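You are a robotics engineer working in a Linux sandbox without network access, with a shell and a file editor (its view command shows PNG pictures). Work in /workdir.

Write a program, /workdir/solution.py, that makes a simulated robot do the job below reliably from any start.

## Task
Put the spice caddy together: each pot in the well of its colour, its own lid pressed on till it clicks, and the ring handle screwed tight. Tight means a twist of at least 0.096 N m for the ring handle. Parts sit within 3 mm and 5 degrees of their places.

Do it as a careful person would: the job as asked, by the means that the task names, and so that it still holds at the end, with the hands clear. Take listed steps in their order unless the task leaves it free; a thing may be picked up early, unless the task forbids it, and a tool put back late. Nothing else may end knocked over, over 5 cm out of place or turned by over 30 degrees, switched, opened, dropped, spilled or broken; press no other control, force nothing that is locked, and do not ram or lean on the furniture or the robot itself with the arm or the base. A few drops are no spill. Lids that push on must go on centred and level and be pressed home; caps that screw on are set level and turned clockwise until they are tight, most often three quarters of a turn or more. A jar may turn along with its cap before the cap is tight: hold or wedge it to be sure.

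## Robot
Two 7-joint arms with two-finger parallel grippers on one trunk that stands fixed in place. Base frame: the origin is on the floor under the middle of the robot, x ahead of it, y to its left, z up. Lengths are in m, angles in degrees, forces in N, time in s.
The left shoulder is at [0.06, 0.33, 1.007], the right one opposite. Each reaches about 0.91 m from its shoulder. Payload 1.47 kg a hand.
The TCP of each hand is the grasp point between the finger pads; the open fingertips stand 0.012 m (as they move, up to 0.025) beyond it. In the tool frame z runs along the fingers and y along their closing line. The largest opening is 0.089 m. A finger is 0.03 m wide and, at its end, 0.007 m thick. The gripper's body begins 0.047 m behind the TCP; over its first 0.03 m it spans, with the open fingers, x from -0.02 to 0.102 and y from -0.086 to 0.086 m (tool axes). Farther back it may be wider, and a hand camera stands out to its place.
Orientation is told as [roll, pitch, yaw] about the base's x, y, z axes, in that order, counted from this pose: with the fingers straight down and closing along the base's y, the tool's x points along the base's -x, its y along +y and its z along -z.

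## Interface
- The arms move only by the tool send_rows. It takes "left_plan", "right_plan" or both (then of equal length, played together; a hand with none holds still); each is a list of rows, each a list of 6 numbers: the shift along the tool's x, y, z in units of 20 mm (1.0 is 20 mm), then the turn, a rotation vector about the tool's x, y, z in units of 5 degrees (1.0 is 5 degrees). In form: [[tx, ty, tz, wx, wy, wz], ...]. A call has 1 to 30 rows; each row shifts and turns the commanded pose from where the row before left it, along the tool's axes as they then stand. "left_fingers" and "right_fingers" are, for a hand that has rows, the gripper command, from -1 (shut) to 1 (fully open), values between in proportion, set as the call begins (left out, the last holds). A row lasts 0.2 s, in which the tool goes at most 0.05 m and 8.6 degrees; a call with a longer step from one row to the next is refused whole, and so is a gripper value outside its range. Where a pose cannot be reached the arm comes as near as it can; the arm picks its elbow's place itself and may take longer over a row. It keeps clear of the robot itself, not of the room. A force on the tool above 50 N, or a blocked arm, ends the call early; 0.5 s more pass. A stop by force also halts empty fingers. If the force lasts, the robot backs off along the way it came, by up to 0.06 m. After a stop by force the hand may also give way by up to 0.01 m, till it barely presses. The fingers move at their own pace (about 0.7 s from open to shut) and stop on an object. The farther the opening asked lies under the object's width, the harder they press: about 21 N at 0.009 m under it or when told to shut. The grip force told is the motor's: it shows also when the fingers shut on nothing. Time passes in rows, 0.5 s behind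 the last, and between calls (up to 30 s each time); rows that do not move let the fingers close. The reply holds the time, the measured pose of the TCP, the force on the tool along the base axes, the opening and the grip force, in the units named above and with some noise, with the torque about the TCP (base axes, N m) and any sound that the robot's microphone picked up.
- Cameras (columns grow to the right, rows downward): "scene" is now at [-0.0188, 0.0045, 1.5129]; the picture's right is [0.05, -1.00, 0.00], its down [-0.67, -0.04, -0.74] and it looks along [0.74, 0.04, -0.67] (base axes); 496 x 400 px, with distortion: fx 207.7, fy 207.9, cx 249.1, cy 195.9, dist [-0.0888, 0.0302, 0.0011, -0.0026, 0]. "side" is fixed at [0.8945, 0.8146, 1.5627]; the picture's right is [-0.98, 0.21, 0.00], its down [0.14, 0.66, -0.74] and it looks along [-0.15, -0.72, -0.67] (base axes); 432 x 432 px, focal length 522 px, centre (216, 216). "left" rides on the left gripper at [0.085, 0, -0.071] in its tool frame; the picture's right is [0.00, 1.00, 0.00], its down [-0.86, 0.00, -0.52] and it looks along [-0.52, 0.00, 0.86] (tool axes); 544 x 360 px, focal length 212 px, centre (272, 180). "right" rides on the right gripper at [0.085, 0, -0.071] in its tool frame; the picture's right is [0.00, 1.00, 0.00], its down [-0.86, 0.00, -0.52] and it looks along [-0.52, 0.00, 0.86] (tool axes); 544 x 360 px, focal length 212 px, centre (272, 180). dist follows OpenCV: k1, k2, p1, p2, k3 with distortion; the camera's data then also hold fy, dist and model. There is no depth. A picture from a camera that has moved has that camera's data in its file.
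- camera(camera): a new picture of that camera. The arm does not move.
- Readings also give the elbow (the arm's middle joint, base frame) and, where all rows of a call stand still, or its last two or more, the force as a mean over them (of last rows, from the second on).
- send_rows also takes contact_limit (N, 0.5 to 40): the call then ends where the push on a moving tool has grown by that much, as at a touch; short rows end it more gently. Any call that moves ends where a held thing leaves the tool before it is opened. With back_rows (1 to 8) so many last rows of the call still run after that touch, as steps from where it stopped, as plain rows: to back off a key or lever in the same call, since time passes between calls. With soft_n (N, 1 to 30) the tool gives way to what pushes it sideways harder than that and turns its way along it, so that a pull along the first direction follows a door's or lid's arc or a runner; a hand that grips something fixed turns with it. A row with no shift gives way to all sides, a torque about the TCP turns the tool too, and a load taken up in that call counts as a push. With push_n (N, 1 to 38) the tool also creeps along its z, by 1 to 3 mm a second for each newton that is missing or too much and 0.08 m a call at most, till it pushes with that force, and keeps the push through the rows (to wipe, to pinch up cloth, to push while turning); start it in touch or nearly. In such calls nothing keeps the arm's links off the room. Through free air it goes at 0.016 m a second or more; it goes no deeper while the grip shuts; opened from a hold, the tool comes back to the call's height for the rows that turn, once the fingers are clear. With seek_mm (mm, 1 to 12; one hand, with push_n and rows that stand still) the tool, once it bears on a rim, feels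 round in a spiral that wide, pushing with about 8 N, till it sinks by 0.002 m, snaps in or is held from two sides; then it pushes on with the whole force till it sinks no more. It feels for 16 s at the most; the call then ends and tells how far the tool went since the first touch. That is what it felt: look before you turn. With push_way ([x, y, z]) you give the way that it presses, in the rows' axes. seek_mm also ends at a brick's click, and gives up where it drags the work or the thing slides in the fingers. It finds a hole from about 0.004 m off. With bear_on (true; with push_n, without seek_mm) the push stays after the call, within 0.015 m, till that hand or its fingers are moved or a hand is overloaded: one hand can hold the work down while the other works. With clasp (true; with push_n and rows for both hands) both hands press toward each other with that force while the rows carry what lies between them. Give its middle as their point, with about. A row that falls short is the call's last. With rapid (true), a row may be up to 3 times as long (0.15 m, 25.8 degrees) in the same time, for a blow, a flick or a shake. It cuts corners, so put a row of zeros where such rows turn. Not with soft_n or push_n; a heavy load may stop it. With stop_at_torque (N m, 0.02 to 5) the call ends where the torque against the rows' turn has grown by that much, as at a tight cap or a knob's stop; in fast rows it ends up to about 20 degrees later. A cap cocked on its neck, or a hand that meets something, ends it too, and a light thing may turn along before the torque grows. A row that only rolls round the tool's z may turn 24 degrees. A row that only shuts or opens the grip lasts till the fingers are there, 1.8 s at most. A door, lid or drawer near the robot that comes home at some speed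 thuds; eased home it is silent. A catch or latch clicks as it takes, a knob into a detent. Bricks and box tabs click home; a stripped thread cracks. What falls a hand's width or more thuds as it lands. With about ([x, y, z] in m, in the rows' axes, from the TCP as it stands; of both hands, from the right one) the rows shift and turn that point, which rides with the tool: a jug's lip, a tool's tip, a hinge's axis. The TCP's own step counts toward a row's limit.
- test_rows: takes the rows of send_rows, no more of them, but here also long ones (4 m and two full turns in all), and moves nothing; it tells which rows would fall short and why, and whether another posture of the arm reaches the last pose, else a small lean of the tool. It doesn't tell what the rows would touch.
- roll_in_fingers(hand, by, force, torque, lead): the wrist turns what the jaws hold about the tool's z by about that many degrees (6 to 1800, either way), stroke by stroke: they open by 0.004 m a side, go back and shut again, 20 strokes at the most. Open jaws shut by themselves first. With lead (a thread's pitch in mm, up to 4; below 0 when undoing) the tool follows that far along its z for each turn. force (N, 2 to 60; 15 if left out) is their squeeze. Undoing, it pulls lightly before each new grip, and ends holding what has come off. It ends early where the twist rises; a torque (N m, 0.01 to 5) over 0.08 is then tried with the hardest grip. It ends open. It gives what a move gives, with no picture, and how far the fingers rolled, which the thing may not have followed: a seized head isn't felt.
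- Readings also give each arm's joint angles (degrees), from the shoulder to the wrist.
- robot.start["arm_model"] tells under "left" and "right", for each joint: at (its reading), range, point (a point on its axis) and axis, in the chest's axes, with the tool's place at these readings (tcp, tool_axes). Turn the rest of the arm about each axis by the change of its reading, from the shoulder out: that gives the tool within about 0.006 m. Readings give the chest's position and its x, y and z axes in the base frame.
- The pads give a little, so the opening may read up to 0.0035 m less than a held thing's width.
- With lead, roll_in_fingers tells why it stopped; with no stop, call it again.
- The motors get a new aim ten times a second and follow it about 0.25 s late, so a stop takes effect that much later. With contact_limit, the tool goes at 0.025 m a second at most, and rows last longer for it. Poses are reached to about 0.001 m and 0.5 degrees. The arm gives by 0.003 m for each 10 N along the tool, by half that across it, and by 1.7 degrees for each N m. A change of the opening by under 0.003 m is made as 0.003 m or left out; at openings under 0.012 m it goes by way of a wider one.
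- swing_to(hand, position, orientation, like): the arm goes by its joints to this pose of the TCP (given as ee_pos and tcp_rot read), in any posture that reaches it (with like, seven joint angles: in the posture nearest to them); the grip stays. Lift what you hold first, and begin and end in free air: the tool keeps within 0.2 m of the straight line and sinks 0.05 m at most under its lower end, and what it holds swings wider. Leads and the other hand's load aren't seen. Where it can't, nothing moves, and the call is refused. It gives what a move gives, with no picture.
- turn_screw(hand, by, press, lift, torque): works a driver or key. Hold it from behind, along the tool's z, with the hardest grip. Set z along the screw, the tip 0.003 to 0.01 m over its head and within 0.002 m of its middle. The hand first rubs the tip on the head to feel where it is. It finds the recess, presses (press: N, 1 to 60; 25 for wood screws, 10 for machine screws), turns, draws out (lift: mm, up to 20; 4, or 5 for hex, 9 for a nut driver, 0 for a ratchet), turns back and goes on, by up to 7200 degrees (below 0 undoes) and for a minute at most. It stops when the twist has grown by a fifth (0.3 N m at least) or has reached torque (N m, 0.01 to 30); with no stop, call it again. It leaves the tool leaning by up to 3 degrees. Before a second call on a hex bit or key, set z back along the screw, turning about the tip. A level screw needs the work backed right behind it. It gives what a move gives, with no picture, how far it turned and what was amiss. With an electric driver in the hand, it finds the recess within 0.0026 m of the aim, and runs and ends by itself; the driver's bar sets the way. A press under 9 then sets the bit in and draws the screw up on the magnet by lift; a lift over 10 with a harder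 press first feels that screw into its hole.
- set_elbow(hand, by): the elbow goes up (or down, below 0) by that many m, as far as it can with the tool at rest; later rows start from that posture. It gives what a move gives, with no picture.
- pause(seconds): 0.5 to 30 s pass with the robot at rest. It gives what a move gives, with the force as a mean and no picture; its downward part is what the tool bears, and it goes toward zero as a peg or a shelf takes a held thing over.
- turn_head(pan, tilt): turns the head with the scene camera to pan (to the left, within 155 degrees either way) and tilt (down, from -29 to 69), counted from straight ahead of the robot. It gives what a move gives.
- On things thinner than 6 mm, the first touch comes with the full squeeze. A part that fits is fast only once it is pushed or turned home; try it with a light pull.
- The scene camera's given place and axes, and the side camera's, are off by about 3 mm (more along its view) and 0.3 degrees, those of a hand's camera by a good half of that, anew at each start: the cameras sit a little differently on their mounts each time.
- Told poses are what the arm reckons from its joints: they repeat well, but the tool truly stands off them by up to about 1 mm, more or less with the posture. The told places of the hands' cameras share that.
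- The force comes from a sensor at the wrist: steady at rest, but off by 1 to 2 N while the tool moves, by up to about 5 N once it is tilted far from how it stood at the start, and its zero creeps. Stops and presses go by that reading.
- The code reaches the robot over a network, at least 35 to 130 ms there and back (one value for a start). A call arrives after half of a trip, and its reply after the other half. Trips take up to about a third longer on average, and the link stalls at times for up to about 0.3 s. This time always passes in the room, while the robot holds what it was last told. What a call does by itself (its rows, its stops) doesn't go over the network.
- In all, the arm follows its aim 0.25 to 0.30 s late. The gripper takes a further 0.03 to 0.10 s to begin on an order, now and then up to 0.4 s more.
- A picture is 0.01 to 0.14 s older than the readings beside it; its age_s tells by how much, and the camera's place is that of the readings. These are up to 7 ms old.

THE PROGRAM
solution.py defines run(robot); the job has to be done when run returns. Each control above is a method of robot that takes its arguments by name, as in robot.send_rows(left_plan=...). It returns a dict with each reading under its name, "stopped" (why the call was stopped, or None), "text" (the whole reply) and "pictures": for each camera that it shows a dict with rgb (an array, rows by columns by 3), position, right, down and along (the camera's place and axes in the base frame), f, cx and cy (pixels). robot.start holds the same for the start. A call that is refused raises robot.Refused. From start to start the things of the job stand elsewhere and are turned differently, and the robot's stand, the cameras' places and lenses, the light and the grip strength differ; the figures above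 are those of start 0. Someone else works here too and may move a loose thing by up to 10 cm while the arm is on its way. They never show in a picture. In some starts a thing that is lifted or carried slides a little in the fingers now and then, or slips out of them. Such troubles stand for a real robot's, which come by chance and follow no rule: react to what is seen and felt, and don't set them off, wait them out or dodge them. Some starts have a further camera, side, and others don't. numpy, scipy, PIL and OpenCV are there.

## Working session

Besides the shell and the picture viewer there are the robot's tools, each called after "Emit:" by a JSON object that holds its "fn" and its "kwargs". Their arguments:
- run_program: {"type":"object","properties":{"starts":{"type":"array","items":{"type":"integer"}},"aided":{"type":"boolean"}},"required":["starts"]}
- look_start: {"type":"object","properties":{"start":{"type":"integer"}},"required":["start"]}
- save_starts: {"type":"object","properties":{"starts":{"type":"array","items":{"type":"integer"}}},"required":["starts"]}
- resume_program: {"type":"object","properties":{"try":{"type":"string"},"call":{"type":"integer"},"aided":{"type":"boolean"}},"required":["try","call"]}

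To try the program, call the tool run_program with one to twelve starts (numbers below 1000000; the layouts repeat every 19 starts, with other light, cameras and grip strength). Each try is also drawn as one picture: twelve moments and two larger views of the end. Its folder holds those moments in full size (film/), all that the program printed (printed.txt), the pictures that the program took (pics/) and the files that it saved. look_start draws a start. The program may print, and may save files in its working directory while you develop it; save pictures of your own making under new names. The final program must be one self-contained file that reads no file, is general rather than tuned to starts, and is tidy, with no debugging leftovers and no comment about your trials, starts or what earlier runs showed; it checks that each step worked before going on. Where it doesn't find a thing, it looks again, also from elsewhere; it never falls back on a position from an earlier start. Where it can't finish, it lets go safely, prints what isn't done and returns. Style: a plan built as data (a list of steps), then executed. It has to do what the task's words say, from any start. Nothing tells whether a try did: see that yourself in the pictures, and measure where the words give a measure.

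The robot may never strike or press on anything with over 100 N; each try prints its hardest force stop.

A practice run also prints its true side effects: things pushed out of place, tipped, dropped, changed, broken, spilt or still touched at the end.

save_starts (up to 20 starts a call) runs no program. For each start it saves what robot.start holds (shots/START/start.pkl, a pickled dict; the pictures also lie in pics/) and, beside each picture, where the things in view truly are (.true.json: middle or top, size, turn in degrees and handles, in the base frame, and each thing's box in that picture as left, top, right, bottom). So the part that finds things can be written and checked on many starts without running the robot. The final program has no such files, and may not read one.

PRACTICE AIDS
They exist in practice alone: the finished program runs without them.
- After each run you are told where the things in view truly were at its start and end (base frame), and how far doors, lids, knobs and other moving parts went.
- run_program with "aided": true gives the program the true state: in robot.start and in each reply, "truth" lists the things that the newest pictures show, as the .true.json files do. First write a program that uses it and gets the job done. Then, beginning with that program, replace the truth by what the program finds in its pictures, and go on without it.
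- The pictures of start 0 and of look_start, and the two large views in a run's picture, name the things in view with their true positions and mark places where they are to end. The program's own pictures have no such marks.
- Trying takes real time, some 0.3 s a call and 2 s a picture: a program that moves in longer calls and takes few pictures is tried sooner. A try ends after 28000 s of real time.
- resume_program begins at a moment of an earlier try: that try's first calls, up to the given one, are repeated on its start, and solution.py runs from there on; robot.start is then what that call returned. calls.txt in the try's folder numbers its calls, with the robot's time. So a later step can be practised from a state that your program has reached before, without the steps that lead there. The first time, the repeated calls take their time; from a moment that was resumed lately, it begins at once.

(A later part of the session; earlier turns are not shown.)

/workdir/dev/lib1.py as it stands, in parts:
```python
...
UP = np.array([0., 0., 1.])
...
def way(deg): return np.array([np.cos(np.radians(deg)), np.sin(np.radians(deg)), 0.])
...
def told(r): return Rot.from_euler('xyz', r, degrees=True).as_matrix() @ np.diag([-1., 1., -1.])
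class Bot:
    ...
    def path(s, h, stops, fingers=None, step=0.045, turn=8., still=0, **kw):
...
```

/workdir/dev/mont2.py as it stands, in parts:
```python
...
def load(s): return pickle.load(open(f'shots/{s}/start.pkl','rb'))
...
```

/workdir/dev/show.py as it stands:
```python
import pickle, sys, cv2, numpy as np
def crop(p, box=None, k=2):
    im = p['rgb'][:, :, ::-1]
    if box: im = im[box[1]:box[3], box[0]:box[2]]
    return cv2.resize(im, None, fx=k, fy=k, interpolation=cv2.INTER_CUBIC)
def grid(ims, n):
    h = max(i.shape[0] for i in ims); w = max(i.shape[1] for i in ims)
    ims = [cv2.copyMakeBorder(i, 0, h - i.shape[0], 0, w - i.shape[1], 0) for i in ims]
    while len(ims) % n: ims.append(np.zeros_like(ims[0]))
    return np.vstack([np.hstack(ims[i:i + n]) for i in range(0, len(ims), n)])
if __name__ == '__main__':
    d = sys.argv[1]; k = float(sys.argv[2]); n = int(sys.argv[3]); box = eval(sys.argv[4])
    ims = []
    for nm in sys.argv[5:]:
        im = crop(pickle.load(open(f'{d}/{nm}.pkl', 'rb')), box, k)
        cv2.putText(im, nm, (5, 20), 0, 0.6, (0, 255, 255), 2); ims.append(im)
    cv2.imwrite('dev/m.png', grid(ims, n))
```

Emit:
{"fn": "run_program", "kwargs": {"starts": [0,3,10,17], "aided": true}}

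```text
start 0: the program ran to its end; ended at 61 s after 55 calls; force stops 0; side effects: none; picture: runs/004_start0/film.png
truly, at the start (base frame, m): caddy plate middle [0.71, 0.064, 0.758], turned -83.0 degrees; red spice pot middle [0.576, 0.288, 0.77], turned -85.0 degrees; green spice pot middle [0.793, 0.309, 0.77], turned -62.0 degrees; blue spice pot middle [0.564, 0.148, 0.77], turned -72.0 degrees; white spice pot middle [0.738, 0.212, 0.77], turned -97.0 degrees; ring handle middle [0.776, -0.117, 0.757], turned -13.0 degrees; red pot lid middle [0.641, -0.127, 0.769], turned -167.0 degrees; green pot lid middle [0.636, -0.256, 0.769], turned 168.0 degrees; blue pot lid middle [0.758, -0.253, 0.769], turned 139.0 degrees; white pot lid middle [0.554, -0.18, 0.769], turned -80.0 degrees
truly, at the end (base frame, m): caddy plate middle [0.71, 0.064, 0.758], turned -83.0 degrees; red spice pot middle [0.576, 0.288, 0.77], turned -85.0 degrees; green spice pot middle [0.793, 0.309, 0.77], turned -62.0 degrees; blue spice pot middle [0.564, 0.148, 0.77], turned -72.0 degrees; white spice pot middle [0.738, 0.212, 0.77], turned -97.0 degrees; ring handle middle [0.776, -0.117, 0.757], turned -13.0 degrees; red pot lid middle [0.641, -0.127, 0.769], turned -167.0 degrees; green pot lid middle [0.636, -0.256, 0.769], turned 168.0 degrees; blue pot lid middle [0.758, -0.253, 0.769], turned 139.0 degrees; white pot lid middle [0.554, -0.18, 0.769], turned -80.0 degrees; plain brass plate middle [0.75, -0.41, 0.76], turned 0.0 degrees; water jug middle [0.65, 0.7, 0.855], turned -160.0 degrees
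   0.95 ] err [ 0.5 -0.3 -0.4] [-0.  -0.2 -0.2] t=48.1 F=[0.0, 0.4, 0.1] M=[-0.08, 0.01, -0.04] o=0.0887 g=0.0 j=[50, -1, -47, 134, -8, 16, 10]  
go left [0.602 0.3   0.95 ] err [ 0.6 -0.6 -0.4] [-0.  -0.2 -0.2] t=49.0 F=[-0.2, 0.4, 0.2] M=[-0.07, 0.0, -0.04] o=0.0887 g=0.0 j=[50, -1, -47, 134, -8, 16, 10]  
go left [0.602 0.301 0.95 ] err [ 0.4 -0.4 -0.3] [-0.  -0.1 -0.2] t=49.8 F=[-0.1, 0.4, -0.1] M=[-0.07, -0.01, -0.04] o=0.0887 g=0.1 j=[50, -1, -47, 134, -8, 16, 9]  
go left [0.602 0.302 0.95 ] err [ 0.4 -0.2 -0.4] [-0.  -0.1 -0.2] t=50.6 F=[-0.3, 0.7, 0.4] M=[-0.11, 0.0, -0.06] o=0.0887 g=0.0 j=[50, -1, -47, 134, -8, 16, 9]  
go left [0.602 0.302 0.951] err [ 0.3 -0.4 -0.3] [-0.  -0.2 -0.2] t=51.5 F=[-0.2, 0.6, -0.1] M=[-0.09, -0.02, -0.04] o=0.0887 g=0.0 j=[50, -1, -47, 134, -8, 16, 9]  
go left [0.602 0.302 0.951] err [ 0.3 -0.4 -0.3] [-0.  -0.2 -0.2] t=52.3 F=[-0.4, 0.6, 0.0] M=[-0.08, -0.04, -0.04] o=0.0887 g=0.0 j=[50, -1, -47, 134, -8, 16, 9]  
go left [0.6  0.3  0.95] err [ 0.2 -0.4 -0.7] [-0.  -0.1 -0.2] t=53.1 F=[0.0, 0.9, 0.4] M=[-0.14, 0.03, -0.06] o=0.0887 g=0.0 j=[50, -2, -47, 134, -9, 16, 11]  
go left [0.6  0.3  0.95] err [ 0.2 -0.7  0.7] [-0.  -0.1 -0.2] t=54.2 F=[-0.2, 1.1, 0.1] M=[-0.16, -0.02, -0.08] o=0.0749 g=0.0 j=[50, -2, -46, 134, -9, 16, 11] {'left_fingers': 0.6853932584269664} 
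go left [0.6  0.3  0.95] err [ 0.  -0.7 -0.6] [-0.  -0.1 -0.2] t=55.3 F=[0.0, 0.7, 0.2] M=[-0.11, 0.02, -0.05] o=0.06 g=0.0 j=[50, -2, -46, 134, -9, 16, 11] {'left_fingers': 0.348314606741573} 
go left [0.6  0.3  0.95] err [ 0.3 -0.6  0.5] [-0.  -0.1 -0.2] t=56.4 F=[-0.2, 0.9, -0.1] M=[-0.12, -0.04, -0.05] o=0.05 g=0.2 j=[50, -2, -46, 134, -9, 16, 11] {'left_fingers': 0.12359550561797761} 
go left [0.6  0.3  0.95] err [ 0.4 -0.5 -0.5] [-0.  -0.1 -0.2] t=57.5 F=[-0.1, 0.7, -0.1] M=[-0.12, -0.04, -0.06] o=0.0348 g=0.0 j=[50, -2, -46, 134, -9, 16, 11] {'left_fingers': -0.21348314606741559} 
go left [0.6  0.3  0.95] err [ 0.1 -0.7  0.5] [-0.  -0.1 -0.2] t=58.6 F=[0.0, 0.6, -0.1] M=[-0.1, -0.01, -0.04] o=0.0199 g=0.0 j=[50, -2, -46, 134, -9, 16, 11] {'left_fingers': -0.550561797752809} 
go left [0.6  0.3  0.95] err [ 0.  -0.5 -0.6] [-0.  -0.1 -0.2] t=59.8 F=[0.0, 0.6, 0.2] M=[-0.1, 0.02, -0.05] o=0.012 g=0.1 j=[50, -2, -46, 134, -9, 16, 11] {'left_fingers': -0.7303370786516854} 
go left [0.6  0.3  0.95] err [ 0.3 -0.5  0.4] [-0.  -0.1 -0.2] t=60.9 F=[0.1, 0.7, 0.1] M=[-0.12, 0.03, -0.05] o=0.0 g=17.0 j=[49, -2, -46, 134, -9, 16, 11] {'left_fingers': -1.0}

start 3: the program ran to its end; ended at 44 s after 55 calls; force stops 0; side effects: none; picture: runs/004_start3/film.png
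truly, at the start (base frame, m): caddy plate middle [0.707, 0.072, 0.758], turned -90.0 degrees; red spice pot middle [0.56, 0.287, 0.77], turned -76.0 degrees; green spice pot middle [0.783, 0.273, 0.77], turned -71.0 degrees; blue spice pot middle [0.566, 0.089, 0.77], turned -60.0 degrees; white spice pot middle [0.678, 0.206, 0.77], turned -108.0 degrees; ring handle middle [0.769, -0.13, 0.757], turned -167.0 degrees; red pot lid middle [0.661, -0.113, 0.769], turned 138.0 degrees; green pot lid middle [0.57, -0.134, 0.769], turned -67.0 degrees; blue pot lid middle [0.759, -0.241, 0.769], turned 111.0 degrees; white pot lid middle [0.623, -0.247, 0.769], turned 152.0 degrees
truly, at the end (base frame, m): caddy plate middle [0.707, 0.072, 0.758], turned -90.0 degrees; red spice pot middle [0.56, 0.287, 0.77], turned -76.0 degrees; green spice pot middle [0.783, 0.273, 0.77], turned -71.0 degrees; blue spice pot middle [0.566, 0.089, 0.77], turned -60.0 degrees; white spice pot middle [0.678, 0.206, 0.77], turned -108.0 degrees; ring handle middle [0.769, -0.13, 0.757], turned -167.0 degrees; red pot lid middle [0.661, -0.113, 0.769], turned 138.0 degrees; green pot lid middle [0.57, -0.134, 0.769], turned -67.0 degrees; blue pot lid middle [0.759, -0.241, 0.769], turned 111.0 degrees; white pot lid middle [0.623, -0.247, 0.769], turned 152.0 degrees; water jug middle [0.65, 0.7, 0.855], turned -160.0 degrees; plain brass plate middle [0.75, -0.41, 0.76], turned 0.0 degrees
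 M=[0.12, 0.07, 0.08] o=0.0888 g=0.1 j=[9, -1, -6, 135, -6, 16, 8]  
go left [0.601 0.3   0.95 ] err [0.2 0.4 0.9] [-0.2 -0.1  0.1] t=32.1 F=[0.6, -0.5, 0.1] M=[0.08, 0.08, 0.05] o=0.0888 g=0.0 j=[9, -1, -6, 134, -6, 16, 8]  
go left [0.602 0.3   0.95 ] err [0.3 0.6 1. ] [-0.2 -0.1 -0. ] t=32.9 F=[0.4, -0.5, 0.2] M=[0.07, 0.06, 0.04] o=0.0888 g=0.0 j=[9, -1, -6, 134, -6, 16, 8]  
go left [0.602 0.301 0.95 ] err [0.1 0.6 0.6] [-0.2 -0.1  0.1] t=33.6 F=[0.6, -0.5, 0.1] M=[0.07, 0.09, 0.04] o=0.0888 g=0.1 j=[9, -1, -6, 134, -6, 16, 8]  
go left [0.602 0.302 0.95 ] err [0.1 0.6 0.7] [-0.2 -0.1 -0. ] t=34.4 F=[0.8, -0.3, 0.0] M=[0.05, 0.11, 0.03] o=0.0888 g=0.1 j=[9, -1, -6, 134, -5, 16, 8]  
go left [0.602 0.302 0.951] err [ 0.1 -0.4  0.8] [-0.2 -0.1 -0. ] t=35.1 F=[0.6, -0.7, 0.4] M=[0.09, 0.09, 0.05] o=0.0888 g=0.2 j=[9, -1, -6, 134, -6, 16, 8]  
go left [0.602 0.302 0.951] err [ 0.  -0.3  0.6] [-0.2 -0.1 -0. ] t=35.9 F=[0.5, -0.8, 0.1] M=[0.11, 0.06, 0.07] o=0.0888 g=0.0 j=[9, -1, -6, 134, -6, 16, 8]  
go left [0.6  0.3  0.95] err [0.  0.3 0.5] [-0.2 -0.1 -0. ] t=36.6 F=[0.4, -0.3, 0.4] M=[0.05, 0.09, 0.03] o=0.0888 g=0.0 j=[9, -1, -6, 134, -6, 16, 8]  
go left [0.6  0.3  0.95] err [-0.1  0.3  0.5] [-0.2 -0.1 -0. ] t=37.6 F=[0.5, -0.4, 0.4] M=[0.06, 0.1, 0.03] o=0.0747 g=0.2 j=[9, -1, -6, 134, -6, 16, 8] {'left_fingers': 0.6853932584269664} 
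go left [0.6  0.3  0.95] err [-0.1  0.3  0.5] [-0.2 -0.1 -0. ] t=38.6 F=[0.4, -0.3, 0.3] M=[0.04, 0.08, 0.03] o=0.06 g=0.1 j=[9, -1, -6, 134, -6, 16, 8] {'left_fingers': 0.348314606741573} 
go left [0.6  0.3  0.95] err [-0.1  0.3  0.5] [-0.2 -0.1 -0. ] t=39.6 F=[0.5, -0.3, 0.6] M=[0.06, 0.12, 0.03] o=0.0499 g=0.0 j=[9, -1, -6, 134, -6, 16, 8] {'left_fingers': 0.12359550561797761} 
go left [0.6  0.3  0.95] err [-0.1  0.4  0.5] [-0.2 -0.1 -0. ] t=40.6 F=[0.6, -0.4, 0.2] M=[0.07, 0.1, 0.04] o=0.0347 g=0.0 j=[9, -1, -6, 134, -6, 16, 8] {'left_fingers': -0.21348314606741559} 
go left [0.6  0.3  0.95] err [-0.1  0.3  0.5] [-0.2 -0.1 -0. ] t=41.6 F=[0.5, -0.4, 0.4] M=[0.07, 0.1, 0.04] o=0.02 g=0.1 j=[9, -1, -6, 134, -6, 16, 8] {'left_fingers': -0.550561797752809} 
go left [0.6  0.3  0.95] err [-0.1  0.3  0.5] [-0.2 -0.1 -0. ] t=42.6 F=[0.7, -0.2, 0.3] M=[0.04, 0.12, 0.03] o=0.012 g=0.1 j=[9, -1, -6, 134, -6, 16, 8] {'left_fingers': -0.7303370786516854} 
go left [0.6  0.3  0.95] err [-0.1  0.3  0.5] [-0.2 -0.1 -0. ] t=43.6 F=[0.4, -0.3, 0.4] M=[0.06, 0.1, 0.04] o=0.0 g=22.3 j=[9, -1, -6, 134, -6, 16, 8] {'left_fingers': -1.0}

start 10: the program ran to its end; ended at 35 s after 55 calls; force stops 0; side effects: none; picture: runs/004_start10/film.png
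truly, at the start (base frame, m): caddy plate middle [0.756, 0.058, 0.758], turned -81.0 degrees; red spice pot middle [0.569, 0.288, 0.77], turned -112.0 degrees; green spice pot middle [0.65, 0.307, 0.77], turned -88.0 degrees; blue spice pot middle [0.59, 0.104, 0.77], turned -83.0 degrees; white spice pot middle [0.734, 0.204, 0.77], turned -66.0 degrees; ring handle middle [0.743, -0.092, 0.757], turned 170.0 degrees; red pot lid middle [0.619, -0.107, 0.769], turned -107.0 degrees; green pot lid middle [0.723, -0.196, 0.769], turned -6.0 degrees; blue pot lid middle [0.635, -0.24, 0.769], turned 74.0 degrees; white pot lid middle [0.542, -0.261, 0.769], turned -86.0 degrees; water jug middle [0.65, 0.7, 0.855], turned -160.0 degrees
truly, at the end (base frame, m): caddy plate middle [0.756, 0.058, 0.758], turned -81.0 degrees; red spice pot middle [0.569, 0.288, 0.77], turned -112.0 degrees; green spice pot middle [0.65, 0.307, 0.77], turned -88.0 degrees; blue spice pot middle [0.59, 0.104, 0.77], turned -83.0 degrees; white spice pot middle [0.734, 0.204, 0.77], turned -66.0 degrees; ring handle middle [0.743, -0.092, 0.757], turned 170.0 degrees; red pot lid middle [0.619, -0.107, 0.769], turned -107.0 degrees; green pot lid middle [0.723, -0.196, 0.769], turned -6.0 degrees; blue pot lid middle [0.635, -0.24, 0.769], turned 74.0 degrees; white pot lid middle [0.542, -0.261, 0.769], turned -86.0 degrees; water jug middle [0.65, 0.7, 0.855], turned -160.0 degrees
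2] o=0.0889 g=0.1 j=[-165, -109, 28, 128, 89, 154, 175]  
go left [0.3958 0.5094 1.033 ] err [-2.   0.  -0.9] [ 0.  0. -0.] t=23.5 F=[-0.4, -0.1, 0.0] M=[0.01, -0.07, 0.01] o=0.0889 g=0.1 j=[-165, -109, 28, 128, 89, 154, 175]  
go left [0.3958 0.5104 1.033 ] err [-2.3  0.2 -0.8] [-0.  -0.1 -0. ] t=24.3 F=[-0.3, -0.4, 0.2] M=[0.05, -0.03, 0.03] o=0.0889 g=0.1 j=[-165, -108, 28, 128, 88, 153, 175]  
go left [0.3958 0.5114 1.033 ] err [-2.  -0.1 -0.9] [-0.1  0.  -0.1] t=25.1 F=[-0.1, -0.2, 0.1] M=[0.02, -0.02, 0.01] o=0.0889 g=0.1 j=[-164, -108, 29, 128, 88, 152, 175]  
go left [0.3958 0.5114 1.034 ] err [-2.3  0.  -0.8] [ 0.  0. -0.] t=25.9 F=[-0.4, -0.2, 0.1] M=[0.02, -0.05, 0.02] o=0.0889 g=0.1 j=[-164, -108, 29, 128, 88, 152, 175]  
go left [0.3958 0.5114 1.034 ] err [-2.3 -0.1 -0.9] [ 0.  0. -0.] t=26.8 F=[-0.2, -0.3, -0.1] M=[0.03, -0.03, 0.02] o=0.0889 g=0.1 j=[-164, -108, 29, 128, 88, 152, 175]  
go left [0.3938 0.5094 1.033 ] err [-2.2 -0.3 -0.9] [-0.1 -0.1  0. ] t=27.6 F=[0.2, -0.3, -0.3] M=[0.04, 0.02, 0.02] o=0.0889 g=0.1 j=[-162, -107, 30, 129, 86, 150, 175]  
go left [0.3938 0.5094 1.033 ] err [-2.1 -0.4 -0.8] [0.  0.2 0. ] t=28.6 F=[-0.3, -0.4, 0.4] M=[0.06, -0.02, 0.03] o=0.0749 g=0.0 j=[-162, -107, 30, 128, 86, 150, 175] {'left_fingers': 0.6853932584269664} 
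go left [0.3938 0.5094 1.033 ] err [-2.1 -0.4 -0.9] [0.  0.2 0. ] t=29.6 F=[-0.2, 0.0, 0.3] M=[-0.01, 0.0, 0.01] o=0.06 g=0.1 j=[-162, -107, 30, 128, 86, 150, 175] {'left_fingers': 0.348314606741573} 
go left [0.3938 0.5094 1.033 ] err [-2.1 -0.4 -0.8] [0.  0.2 0. ] t=30.7 F=[0.3, -0.3, 0.4] M=[0.03, 0.06, 0.03] o=0.0502 g=0.0 j=[-162, -107, 30, 128, 86, 150, 175] {'left_fingers': 0.12359550561797761} 
go left [0.3938 0.5094 1.033 ] err [-2.1 -0.4 -0.9] [0.  0.2 0. ] t=31.8 F=[0.1, -0.2, 0.2] M=[0.03, 0.02, 0.02] o=0.035 g=0.1 j=[-162, -107, 30, 128, 86, 150, 175] {'left_fingers': -0.21348314606741559} 
go left [0.3938 0.5094 1.033 ] err [-2.1 -0.4 -0.9] [0.  0.2 0. ] t=32.9 F=[0.0, -0.4, 0.2] M=[0.05, 0.01, 0.03] o=0.0201 g=0.0 j=[-162, -107, 30, 128, 86, 150, 175] {'left_fingers': -0.550561797752809} 
go left [0.3938 0.5094 1.033 ] err [-2.1 -0.4 -0.9] [0.  0.2 0. ] t=34.0 F=[0.1, -0.1, 0.1] M=[0.0, 0.03, 0.02] o=0.0122 g=0.0 j=[-162, -107, 30, 128, 86, 150, 175] {'left_fingers': -0.7303370786516854} 
go left [0.3938 0.5094 1.033 ] err [-2.1 -0.4 -0.9] [0.  0.2 0. ] t=35.1 F=[0.0, -0.2, 0.2] M=[0.03, 0.02, 0.02] o=0.0 g=22.8 j=[-162, -107, 30, 128, 86, 150, 175] {'left_fingers': -1.0}

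start 17: the program ran to its end; ended at 36 s after 55 calls; force stops 0; side effects: none; picture: runs/004_start17/film.png
truly, at the start (base frame, m): caddy plate middle [0.676, 0.168, 0.758], turned -91.0 degrees; red spice pot middle [0.575, 0.386, 0.77], turned -64.0 degrees; green spice pot middle [0.682, 0.41, 0.77], turned -66.0 degrees; blue spice pot middle [0.618, 0.309, 0.77], turned -95.0 degrees; white spice pot middle [0.693, 0.316, 0.77], turned -96.0 degrees; ring handle middle [0.783, -0.034, 0.757], turned 162.0 degrees; red pot lid middle [0.645, -0.017, 0.769], turned 89.0 degrees; green pot lid middle [0.573, -0.016, 0.769], turned -176.0 degrees; blue pot lid middle [0.646, -0.156, 0.769], turned 40.0 degrees; white pot lid middle [0.552, -0.104, 0.769], turned -4.0 degrees
truly, at the end (base frame, m): caddy plate middle [0.676, 0.168, 0.758], turned -91.0 degrees; red spice pot middle [0.575, 0.386, 0.77], turned -64.0 degrees; green spice pot middle [0.682, 0.41, 0.77], turned -66.0 degrees; blue spice pot middle [0.618, 0.309, 0.77], turned -95.0 degrees; white spice pot middle [0.693, 0.316, 0.77], turned -96.0 degrees; ring handle middle [0.783, -0.034, 0.757], turned 162.0 degrees; red pot lid middle [0.645, -0.017, 0.769], turned 89.0 degrees; green pot lid middle [0.573, -0.016, 0.769], turned -176.0 degrees; blue pot lid middle [0.646, -0.156, 0.769], turned 40.0 degrees; white pot lid middle [0.552, -0.104, 0.769], turned -4.0 degrees; plain brass plate middle [0.75, -0.31, 0.76], turned 0.0 degrees
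75]  
go left [0.4756 0.4112 1.0144] err [-0.4 -1.1 -2.9] [-0.2  0.4  0. ] t=23.6 F=[-0.1, -0.8, 0.0] M=[0.12, -0.02, 0.02] o=0.0889 g=0.0 j=[-136, -104, 40, 123, 88, 137, 176]  
go left [0.4756 0.4122 1.0144] err [-0.2  0.  -0.9] [-0.2  0.4  0. ] t=25.1 F=[0.0, -0.8, -0.1] M=[0.12, 0.0, 0.02] o=0.0889 g=0.0 j=[-138, -105, 39, 122, 89, 138, 175]  
go left [0.4756 0.4132 1.0144] err [-0.1 -0.9  0.8] [-0.  -0.   0.1] t=25.9 F=[-0.3, -0.3, 0.0] M=[0.06, -0.04, 0.01] o=0.0889 g=0.1 j=[-139, -106, 37, 123, 90, 140, 175]  
go left [0.4756 0.4132 1.0154] err [ 0.  -0.7 -0.6] [-0.   0.2  0. ] t=27.4 F=[-0.4, -1.0, 0.2] M=[0.16, -0.07, 0.03] o=0.0889 g=0.1 j=[-139, -106, 37, 122, 90, 140, 175]  
go left [0.4756 0.4132 1.0154] err [-0.4 -0.2 -1.2] [-0.   0.2  0. ] t=28.2 F=[-0.2, -0.9, -0.1] M=[0.14, -0.05, 0.02] o=0.0889 g=0.0 j=[-139, -106, 37, 122, 90, 140, 175]  
go left [0.4736 0.4112 1.0144] err [ 0.2 -0.8 -0.9] [-0.   0.2  0. ] t=29.0 F=[-0.2, -0.7, -0.2] M=[0.11, -0.04, 0.02] o=0.0889 g=0.0 j=[-139, -106, 37, 123, 90, 140, 175]  
go left [0.4736 0.4112 1.0144] err [ 0.2 -0.8 -0.9] [-0.   0.2  0. ] t=30.0 F=[-0.2, -0.5, -0.2] M=[0.09, -0.03, 0.02] o=0.0749 g=0.1 j=[-139, -106, 37, 123, 90, 140, 175] {'left_fingers': 0.6853932584269664} 
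go left [0.4736 0.4112 1.0144] err [ 0.2 -0.8 -0.9] [-0.   0.2  0. ] t=31.0 F=[-0.4, -0.8, -0.3] M=[0.12, -0.07, 0.02] o=0.0601 g=0.1 j=[-139, -106, 37, 123, 90, 140, 175] {'left_fingers': 0.348314606741573} 
go left [0.4736 0.4112 1.0144] err [ 0.2 -0.8 -0.9] [-0.   0.2  0. ] t=32.0 F=[-0.2, -0.9, -0.2] M=[0.13, -0.04, 0.03] o=0.0499 g=0.0 j=[-139, -106, 37, 123, 90, 140, 175] {'left_fingers': 0.12359550561797761} 
go left [0.4736 0.4112 1.0144] err [ 0.2 -0.8 -0.9] [-0.   0.2  0. ] t=33.0 F=[-0.6, -0.9, -0.2] M=[0.13, -0.09, 0.03] o=0.0347 g=0.1 j=[-139, -106, 37, 123, 90, 140, 175] {'left_fingers': -0.21348314606741559} 
go left [0.4736 0.4112 1.0144] err [ 0.2 -0.8 -0.9] [-0.   0.2  0. ] t=34.1 F=[-0.4, -0.8, 0.0] M=[0.12, -0.06, 0.03] o=0.0199 g=0.0 j=[-139, -106, 37, 123, 90, 140, 175] {'left_fingers': -0.550561797752809} 
go left [0.4736 0.4112 1.0144] err [ 0.2 -0.8 -0.9] [-0.   0.2  0. ] t=35.1 F=[-0.5, -0.7, -0.4] M=[0.11, -0.09, 0.02] o=0.0121 g=0.0 j=[-139, -106, 37, 123, 90, 140, 175] {'left_fingers': -0.7303370786516854} 
go left [0.4736 0.4112 1.0144] err [ 0.2 -0.8 -0.9] [-0.   0.2  0. ] t=36.1 F=[-0.3, -0.5, -0.5] M=[0.08, -0.06, 0.02] o=0.0 g=22.2 j=[-139, -106, 37, 123, 90, 140, 175] {'left_fingers': -1.0}
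```

```bash
cd /workdir; python3 - <<'E'
import pickle
for s in range(39):
    d=pickle.load(open(f'shots/{s}/start.pkl','rb'))
    print(s,*[(d[h+'_ee_pos'],[round(v) for v in d[h+'_joint angles']]) for h in('left','right')])
E
head -3 runs/004_start10/printed.txt | cut -c1-250;  head -8 runs/004_start0/printed.txt | cut -c1-250
```

```text
0 ([0.4659, 0.2056, 0.9937], [81, -19, -57, 122, -17, 69, -149]) ([0.4589, -0.658, 1.07], [-29, 8, -12, 91, 2, 82, 139])
1 ([0.4358, 0.1551, 1.0331], [40, -13, -14, 119, -3, 73, -152]) ([0.574, -0.3352, 0.993], [111, -44, -88, 101, -44, 84, -150])
2 ([0.437, 0.1527, 1.0083], [40, -12, -13, 122, -3, 69, -152]) ([0.3492, -0.6069, 1.0102], [-40, -15, -3, 125, -1, 70, 137])
3 ([0.4181, 0.1983, 1.0249], [38, -20, -16, 126, -5, 73, -155]) ([0.4312, -0.1685, 1.0079], [83, -24, -51, 124, -19, 72, -140])
4 ([0.4277, 0.177, 1.0246], [39, -16, -15, 123, -4, 72, -154]) ([0.5665, -0.2532, 0.9864], [-60, 36, 87, 102, -37, 78, -145])
5 ([0.4696, 0.2556, 0.9854], [87, -32, -65, 124, -30, 73, -145]) ([0.4329, -0.163, 1.0499], [85, -24, -51, 117, -19, 79, -139])
6 ([0.4197, 0.1949, 1.0465], [39, -19, -15, 122, -5, 76, -155]) ([0.4232, -0.1887, 1.0067], [81, -28, -50, 127, -22, 74, -139])
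7 ([0.4136, 0.2082, 1.064], [38, -21, -15, 121, -6, 80, -156]) ([0.4563, -0.6607, 1.0558], [-29, 7, -12, 94, 2, 79, 139])
8 ([0.4225, 0.1901, 1.0834], [63, -22, -34, 115, -12, 83, -148]) ([0.4315, -0.1675, 1.0655], [84, -25, -50, 115, -19, 82, -140])
9 ([0.4412, 0.1397, 0.9886], [40, -9, -13, 123, -2, 66, -152]) ([0.3298, -0.6259, 1.0313], [-56, -15, 7, 122, 2, 73, 131])
10 ([0.334, 0.6215, 1.0196], [-55, -15, 8, 124, 2, 71, 131]) ([0.4293, -0.1728, 1.0596], [84, -26, -49, 117, -20, 81, -139])
11 ([0.3311, 0.6241, 1.0165], [-33, -15, -13, 124, -4, 71, 136]) ([0.4633, -0.6522, 0.9981], [-28, 8, -11, 102, 2, 70, 140])
12 ([0.4671, 0.6472, 0.9838], [-35, 8, -3, 104, 0, 68, 142]) ([0.4075, -0.22, 1.0763], [78, -35, -44, 120, -24, 87, -139])
13 ([0.4211, 0.1922, 1.046], [39, -19, -15, 122, -5, 76, -154]) ([0.4319, -0.1662, 1.0735], [85, -24, -49, 114, -18, 83, -140])
14 ([0.4297, 0.257, 1.0276], [72, -33, -49, 126, -25, 79, -146]) ([0.3759, -0.112, 1.089], [48, -19, -11, 116, -4, 83, -142])
15 ([0.4359, 0.1543, 1.0085], [40, -12, -13, 123, -3, 69, -152]) ([0.4483, -0.2845, 1.0002], [71, -31, -54, 127, -26, 74, -151])
16 ([0.3249, 0.6303, 1.0364], [-57, -15, 7, 121, 2, 74, 130]) ([0.364, -0.1448, 1.081], [60, -26, -22, 121, -10, 83, -139])
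17 ([0.4865, 0.417, 0.995], [-37, -8, 24, 120, 4, 67, 166]) ([0.4453, -0.1243, 1.0458], [47, -9, -17, 113, -3, 76, -150])
18 ([0.4144, 0.207, 1.0728], [38, -21, -15, 120, -5, 81, -156]) ([0.4344, -0.1601, 1.0706], [85, -23, -50, 113, -18, 82, -140])
19 ([0.4206, 0.1937, 1.0669], [38, -19, -15, 119, -5, 79, -155]) ([0.4268, -0.1796, 1.0496], [84, -28, -49, 119, -21, 80, -139])
20 ([0.4242, 0.1841, 1.0843], [39, -17, -14, 115, -4, 82, -154]) ([0.3985, -0.2353, 1.0823], [77, -38, -43, 120, -25, 90, -139])
21 ([0.4192, 0.1958, 1.0574], [38, -19, -15, 121, -5, 78, -155]) ([0.349, -0.6068, 1.0157], [-40, -15, -3, 124, -1, 70, 137])
22 ([0.3352, 0.6209, 1.0245], [-55, -15, 8, 123, 2, 72, 132]) ([0.4589, -0.6575, 1.0319], [-17, 8, -24, 98, 3, 75, 138])
23 ([0.3939, 0.2434, 1.0888], [35, -27, -16, 122, -7, 85, -158]) ([0.4574, -0.6596, 1.0764], [-29, 8, -12, 90, 2, 83, 139])
24 ([0.3406, 0.6158, 1.0268], [-54, -15, 8, 123, 2, 72, 133]) ([0.4527, -0.6654, 1.0103], [-38, 8, -3, 101, 0, 72, 139])
25 ([0.4244, 0.1845, 1.002], [38, -17, -15, 128, -5, 69, -154]) ([0.4235, -0.1865, 1.0376], [81, -28, -49, 122, -21, 79, -139])
26 ([0.4073, 0.2198, 1.0458], [37, -23, -16, 126, -6, 77, -156]) ([0.4338, -0.1609, 1.0679], [85, -23, -50, 114, -18, 82, -140])
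27 ([0.4947, 0.2016, 0.9921], [101, -22, -76, 116, -22, 71, -146]) ([0.4587, -0.6576, 1.0082], [-36, 8, -3, 101, 0, 71, 140])
28 ([0.4458, 0.1233, 1.0178], [41, -8, -12, 117, -2, 71, -150]) ([0.3296, -0.6261, 1.0915], [-56, -15, 7, 112, 2, 83, 131])
29 ([0.4097, 0.2157, 1.0881], [37, -22, -15, 118, -6, 84, -156]) ([0.4943, -0.1922, 0.9898], [26, -4, -8, 117, -1, 66, -162])
30 ([0.3902, 0.2487, 1.0797], [35, -28, -16, 124, -8, 84, -158]) ([0.4636, -0.6518, 1.0293], [-11, 8, -30, 98, 4, 75, 138])
31 ([0.4356, 0.1567, 0.9909], [39, -12, -14, 125, -3, 66, -153]) ([0.394, -0.2429, 1.0931], [77, -40, -42, 119, -25, 92, -139])
32 ([0.3556, 0.1636, 1.0927], [61, -30, -23, 121, -11, 86, -139]) ([0.4622, -0.6537, 1.0603], [-19, 8, -22, 93, 3, 80, 139])
33 ([0.3961, 0.2393, 1.0654], [82, -44, -46, 123, -30, 90, -135]) ([0.3806, -0.0908, 1.0813], [46, -15, -8, 114, -2, 81, -141])
34 ([0.4285, 0.1753, 1.0165], [39, -16, -14, 124, -4, 71, -154]) ([0.3947, -0.2417, 1.093], [77, -39, -42, 119, -25, 92, -139])
35 ([0.4153, 0.2052, 1.0798], [38, -20, -15, 118, -5, 82, -156]) ([0.4336, -0.1626, 0.9946], [83, -22, -52, 125, -18, 70, -140])
36 ([0.5006, 0.3419, 1.0157], [-93, 36, 109, 114, -34, 81, -154]) ([0.5089, -0.0853, 1.0793], [6, 7, 24, 91, -3, 83, -149])
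37 ([0.3813, 0.2618, 1.0767], [64, -39, -36, 125, -22, 88, -145]) ([0.3829, -0.5662, 1.0766], [-49, -16, 11, 115, 3, 81, 141])
38 ([0.4226, 0.1889, 1.0775], [38, -18, -14, 116, -4, 81, -154]) ([0.3561, -0.1637, 1.09], [63, -30, -25, 122, -12, 86, -138])
go left [0.45 0.4  1.05] err [-58.8 111.4 -15.2] [ 35.9  12.3 -84.5] t=4.0 F=[-0.3, -0.3, 0.3] M=[0.04, -0.03, 0.02] o=0.0889 g=0.1 j=[-154, -101, 35, 128, 82, 142, 175]  ['left hand out of reach, approached as far as the arm can: row 12 (row 12: joi
go right [ 0.45 -0.4   1.05] err [-12.3 137.8   5.8] [  40.4   13.  -101.6] t=6.8 F=[-0.1, 0.3, 0.0] M=[-0.03, -0.03, 0.0] o=0.0889 g=0.0 j=[146, -106, -26, 123, -84, 150, -176]  ['right hand out of reach, approached as far as the arm can: row 10 (ro
go right [ 0.6251 -0.2076  0.9757] err [-187.5  -54.6   80.1] [  40.3   17.6 -113.2] t=7.6 F=[-0.1, 0.1, 0.0] M=[-0.02, -0.02, 0.0] o=0.0889 g=0.1 j=[146, -106, -26, 123, -84, 150, -176]  ['right hand out of reach, approached as far as the arm can: r
go left [0.45 0.4  1.05] err [ 0.2  0.1 -0.4] [ 0.1 -0.  -0.2] t=5.4 F=[-0.1, 0.5, 0.0] M=[-0.08, -0.01, -0.03] o=0.0887 g=0.1 j=[16, -43, -25, 148, -20, 42, 4]  
go right [ 0.45 -0.4   1.05] err [0.5 0.1 0. ] [ 0.1 -0.1 -0.2] t=10.6 F=[0.3, -0.1, -0.3] M=[0.02, 0.02, 0.01] o=0.0887 g=0.0 j=[1, -40, -12, 149, -4, 40, -8]  
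go right [ 0.6251 -0.2076  0.9757] err [-0.1 -0.6  1.3] [-0.1 -0.1 -0.2] t=13.5 F=[0.3, -0.3, -0.1] M=[0.05, 0.03, 0.03] o=0.0887 g=0.0 j=[13, 3, -1, 125, 0, 21, 0]  
go right [ 0.5195 -0.1905  0.8327] err [0.5 0.4 0.6] [-0.2 -0.1  0.2] t=15.9 F=[0.4, -0.1, -0.3] M=[0.01, 0.03, 0.02] o=0.0887 g=0.1 j=[18, 6, -2, 151, -2, -8, 1]  
go right [ 0.6069 -0.1389  0.8327] err [-0.2  0.   0.5] [-0.2  0.  -0.1] t=18.0 F=[0.1, -0.2, -0.1] M=[0.03, 0.01, 0.03] o=0.0887 g=0.0 j=[20, 20, 0, 130, -1, -1, 1]  
go right [ 0.6002 -0.2606  0.8327] err [0.5 2.  0.9] [-0.1 -0.1 -0.1] t=20.1 F=[0.3, -0.5, -0.3] M=[0.06, 0.02, 0.05] o=0.0887 g=0.0 j=[9, 15, -2, 138, 1, -4, 0]  
go right [ 0.7221 -0.257   0.8327] err [0.6 0.5 0.4] [-0.1  0.1  0.3] t=22.3 F=[0.4, 0.0, -0.2] M=[0.01, 0.04, 0.01] o=0.0887 g=0.2 j=[7, 32, 0, 109, 1, 7, -1]  
go right [ 0.7414 -0.1273  0.8327] err [ 0.9 -1.7  0.6] [-0.   0.1 -0.3] t=24.4 F=[-0.2, 0.0, -0.2] M=[0.02, -0.03, 0.02] o=0.0887 g=0.1 j=[16, 39, 1, 97, -1, 13, 1]  
```

```bash
cd /workdir; python3 dev/show.py runs/004_start0 1.1 3 None r_over l_over han lid_white lid_green pot_white pot_blue pl_a pl_c op_50 op_20 op_0
```

```text
(no output)
```

View /workdir/dev/m.png

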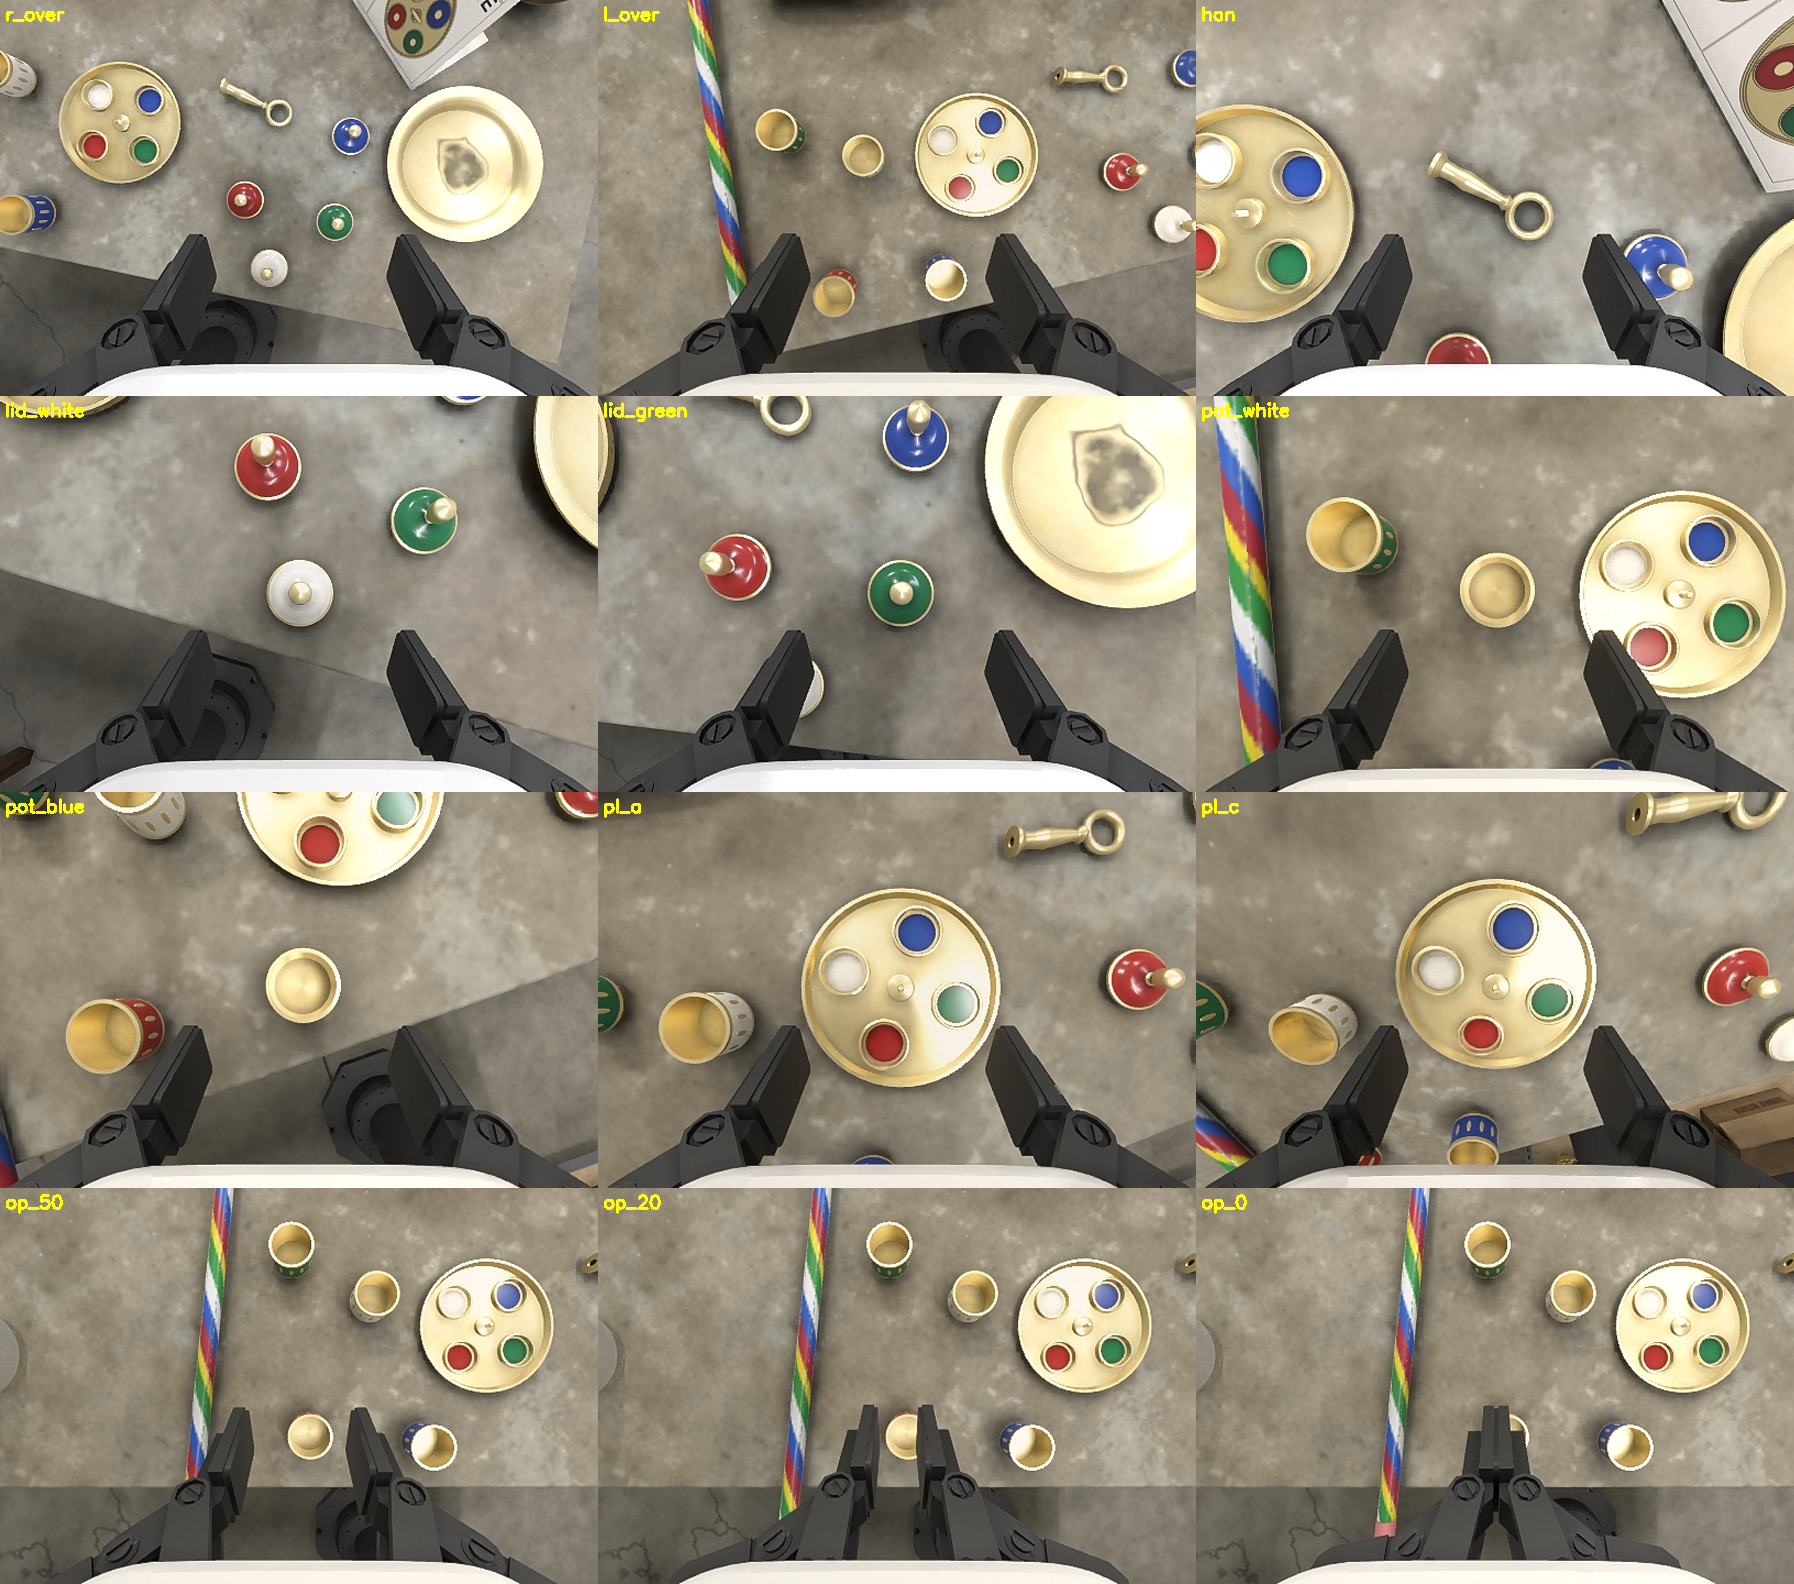

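```bash
cd /workdir; cat > dev/vw.py <<'E'
import sys; sys.path.insert(0,'dev')
from show import *
from lib1 import told, way, rot, UP
from scipy.ndimage import map_coordinates, gaussian_filter
from scipy.optimize import least_squares
np.set_printoptions(suppress=True,linewidth=200,precision=4)
def L(run,n):
    p=pickle.load(open(f'runs/{run}/{n}.pkl','rb'))
    p.setdefault('cam','left' if n.startswith(('pl_','pot_')) else 'right')
    return p
class V:
    def __init__(s,p,shift=(0,0,0)):
        s.pic=p; s.rgb=p['rgb'].astype(np.float32); h=p['cam']
        s.R=told(p['read'][h+'_tcp_rot']); s.t=np.array(p['read'][h+'_ee_pos']); s.open=p['read'][h+'_opening']
        s.A=np.array([p['right'],p['down'],p['along']]); s.p0=np.array(p['position']); s.p=s.p0+s.R@np.array(shift)
    def proj(s,X):
        q=(X-s.p)@s.A.T
        return s.pic['f']*q[...,:2]/q[...,2:]+[s.pic['cx']-.5,s.pic['cy']-.5]
def fedges(yi,zt=.01058,ext=0):
    xf,xn,yo,yo2,zt2=-.01453,.01134,.00999,.01099,.01441+ext; zt+=ext
    E=[]
    for s in (-1,1):
        for a,b,n in [((-.012,yi,zt),(.011,yi,zt),10),((xf,yi,zt-.028),(xf,yi,zt-.004),10),((xn,yi+.003,zt2),(xn,yi+.006,zt2),4),((xn,yi+yo,zt-.002),(xn,yi+yo,zt-.012),8),((xn,yi+yo2,zt-.017),(xn,yi+yo2,zt-.027),8)]:
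            a=np.array(a)*[1,s,1];b=np.array(b)*[1,s,1]
            for t in np.linspace(0,1,n): E.append((a+(b-a)*t,(b-a)/np.linalg.norm(b-a),[0,s*(yi+.003),zt-.015]))
    return [np.array(x) for x in zip(*E)]
def calib(p):
    v=V(p); X,T,I=fedges(v.open/2); W=lambda X: v.t+X@v.R.T
    Lm=np.log(gaussian_filter(v.rgb.mean(2),.6)+20); x=np.zeros(4)
    def pr(x,X): v.p=v.p0+v.R@x[:3]*1e-3; return v.proj(W(X))
    for k in (10,6,3,3):
        u=pr(x,X); t=pr(x,X+T*1e-4)-u; n=np.c_[t[:,1],-t[:,0]]; n/=np.linalg.norm(n,axis=1)[:,None]; n*=np.sign(((u-pr(x,I))*n).sum(1))[:,None]
        s=np.arange(-k,k+.01,.25); q=u[:,None]+n[:,None]*s[None,:,None]
        d=gaussian_filter(np.gradient(map_coordinates(Lm,[q[...,1],q[...,0]],order=1),axis=1),(0,2))
        m=u+n*s[d.argmax(1)][:,None]
        r=least_squares(lambda x:np.r_[((pr(x,X)-m)*n).sum(1)+x[3],x[3]*.5],x,loss='soft_l1',f_scale=.3); x=r.x
    return x[:3]*1e-3,np.median(abs(r.fun))
def rect(v,o,e1,e2,r1,r2,k=10):
    a=np.arange(r1[0]*k,r1[1]*k)/k; b=np.arange(r2[1]*k,r2[0]*k,-1)/k
    X=o+(a[None,:,None]*e1+b[:,None,None]*e2)*1e-3; u=v.proj(X).astype(np.float32)
    im=cv2.remap(v.pic['rgb'][:,:,::-1],u[...,0],u[...,1],cv2.INTER_CUBIC)
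    for x in range(int(np.ceil(r1[0]/5))*5,r1[1],5):
        for y in range(int(np.ceil(r2[0]/5))*5,r2[1],5): cv2.circle(im,(int((x-r1[0])*k),int((r2[1]-y)*k)),2 if x%10==0 and y%10==0 else 1,(255,0,255) if x and y else (0,0,255),-1)
    return im
E
cat > dev/t.py <<'E'
from vw import *
sl,e=calib(L('004_start0','l_start')); sr,e2=calib(L('004_start0','r_start')); print(sl,e,sr,e2)
for n in ('l_over','pot_red','pl_a'): print(calib(L('004_start0',n)))
for n in ('r_over','lid_red','han'): print(calib(L('004_start0',n)))
def side(v,c,r1,r2,k=10):
    d=np.array(c)-v.p; d[2]=0; d/=np.linalg.norm(d); return rect(v,np.array(c),np.cross(d,UP),UP,r1,r2,k)
v=V(L('002_start0','pot_d'),sl); print(v.p)
ims=[side(v,[.564,.148,.75],(-32,32),(-8,46)),side(v,[.641,-.127,.75],(-32,32),(-8,46)),side(V(L('002_start0','pl_d'),sl),[.71,.064,.75],(-32,32),(-8,46))]
v=V(L('004_start0','han'),sr); d=way(-13+90)
ims2=[rect(v,np.array([.776,-.117,.757]),d,np.cross(UP,d),(-60,60),(-25,25)),rect(V(L('004_start0','lid_green'),sr),np.array([.636,-.256,.757]),way(0),way(90),(-30,30),(-30,30))]
ims3=[rect(V(L('002_start0','pot_d'),sl),np.array([.776,-.117,.75]),d,UP,(-60,60),(-10,30))]
cv2.imwrite('dev/m.png',grid([np.hstack(ims),grid(ims2,2)[:,:1900],ims3[0]],1))
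E
cd /workdir; PYTHONPATH=dev python3 dev/t.py
```

```text
Traceback (most recent call last):
  File "/workdir/dev/t.py", line 1, in <module>
    from vw import *
  File "/workdir/dev/vw.py", line 2, in <module>
    from show import *
  File "/workdir/dev/show.py", line 1, in <module>
    import pickle, sys, cv2, numpy as np
ModuleNotFoundError: No module named 'cv2'
```

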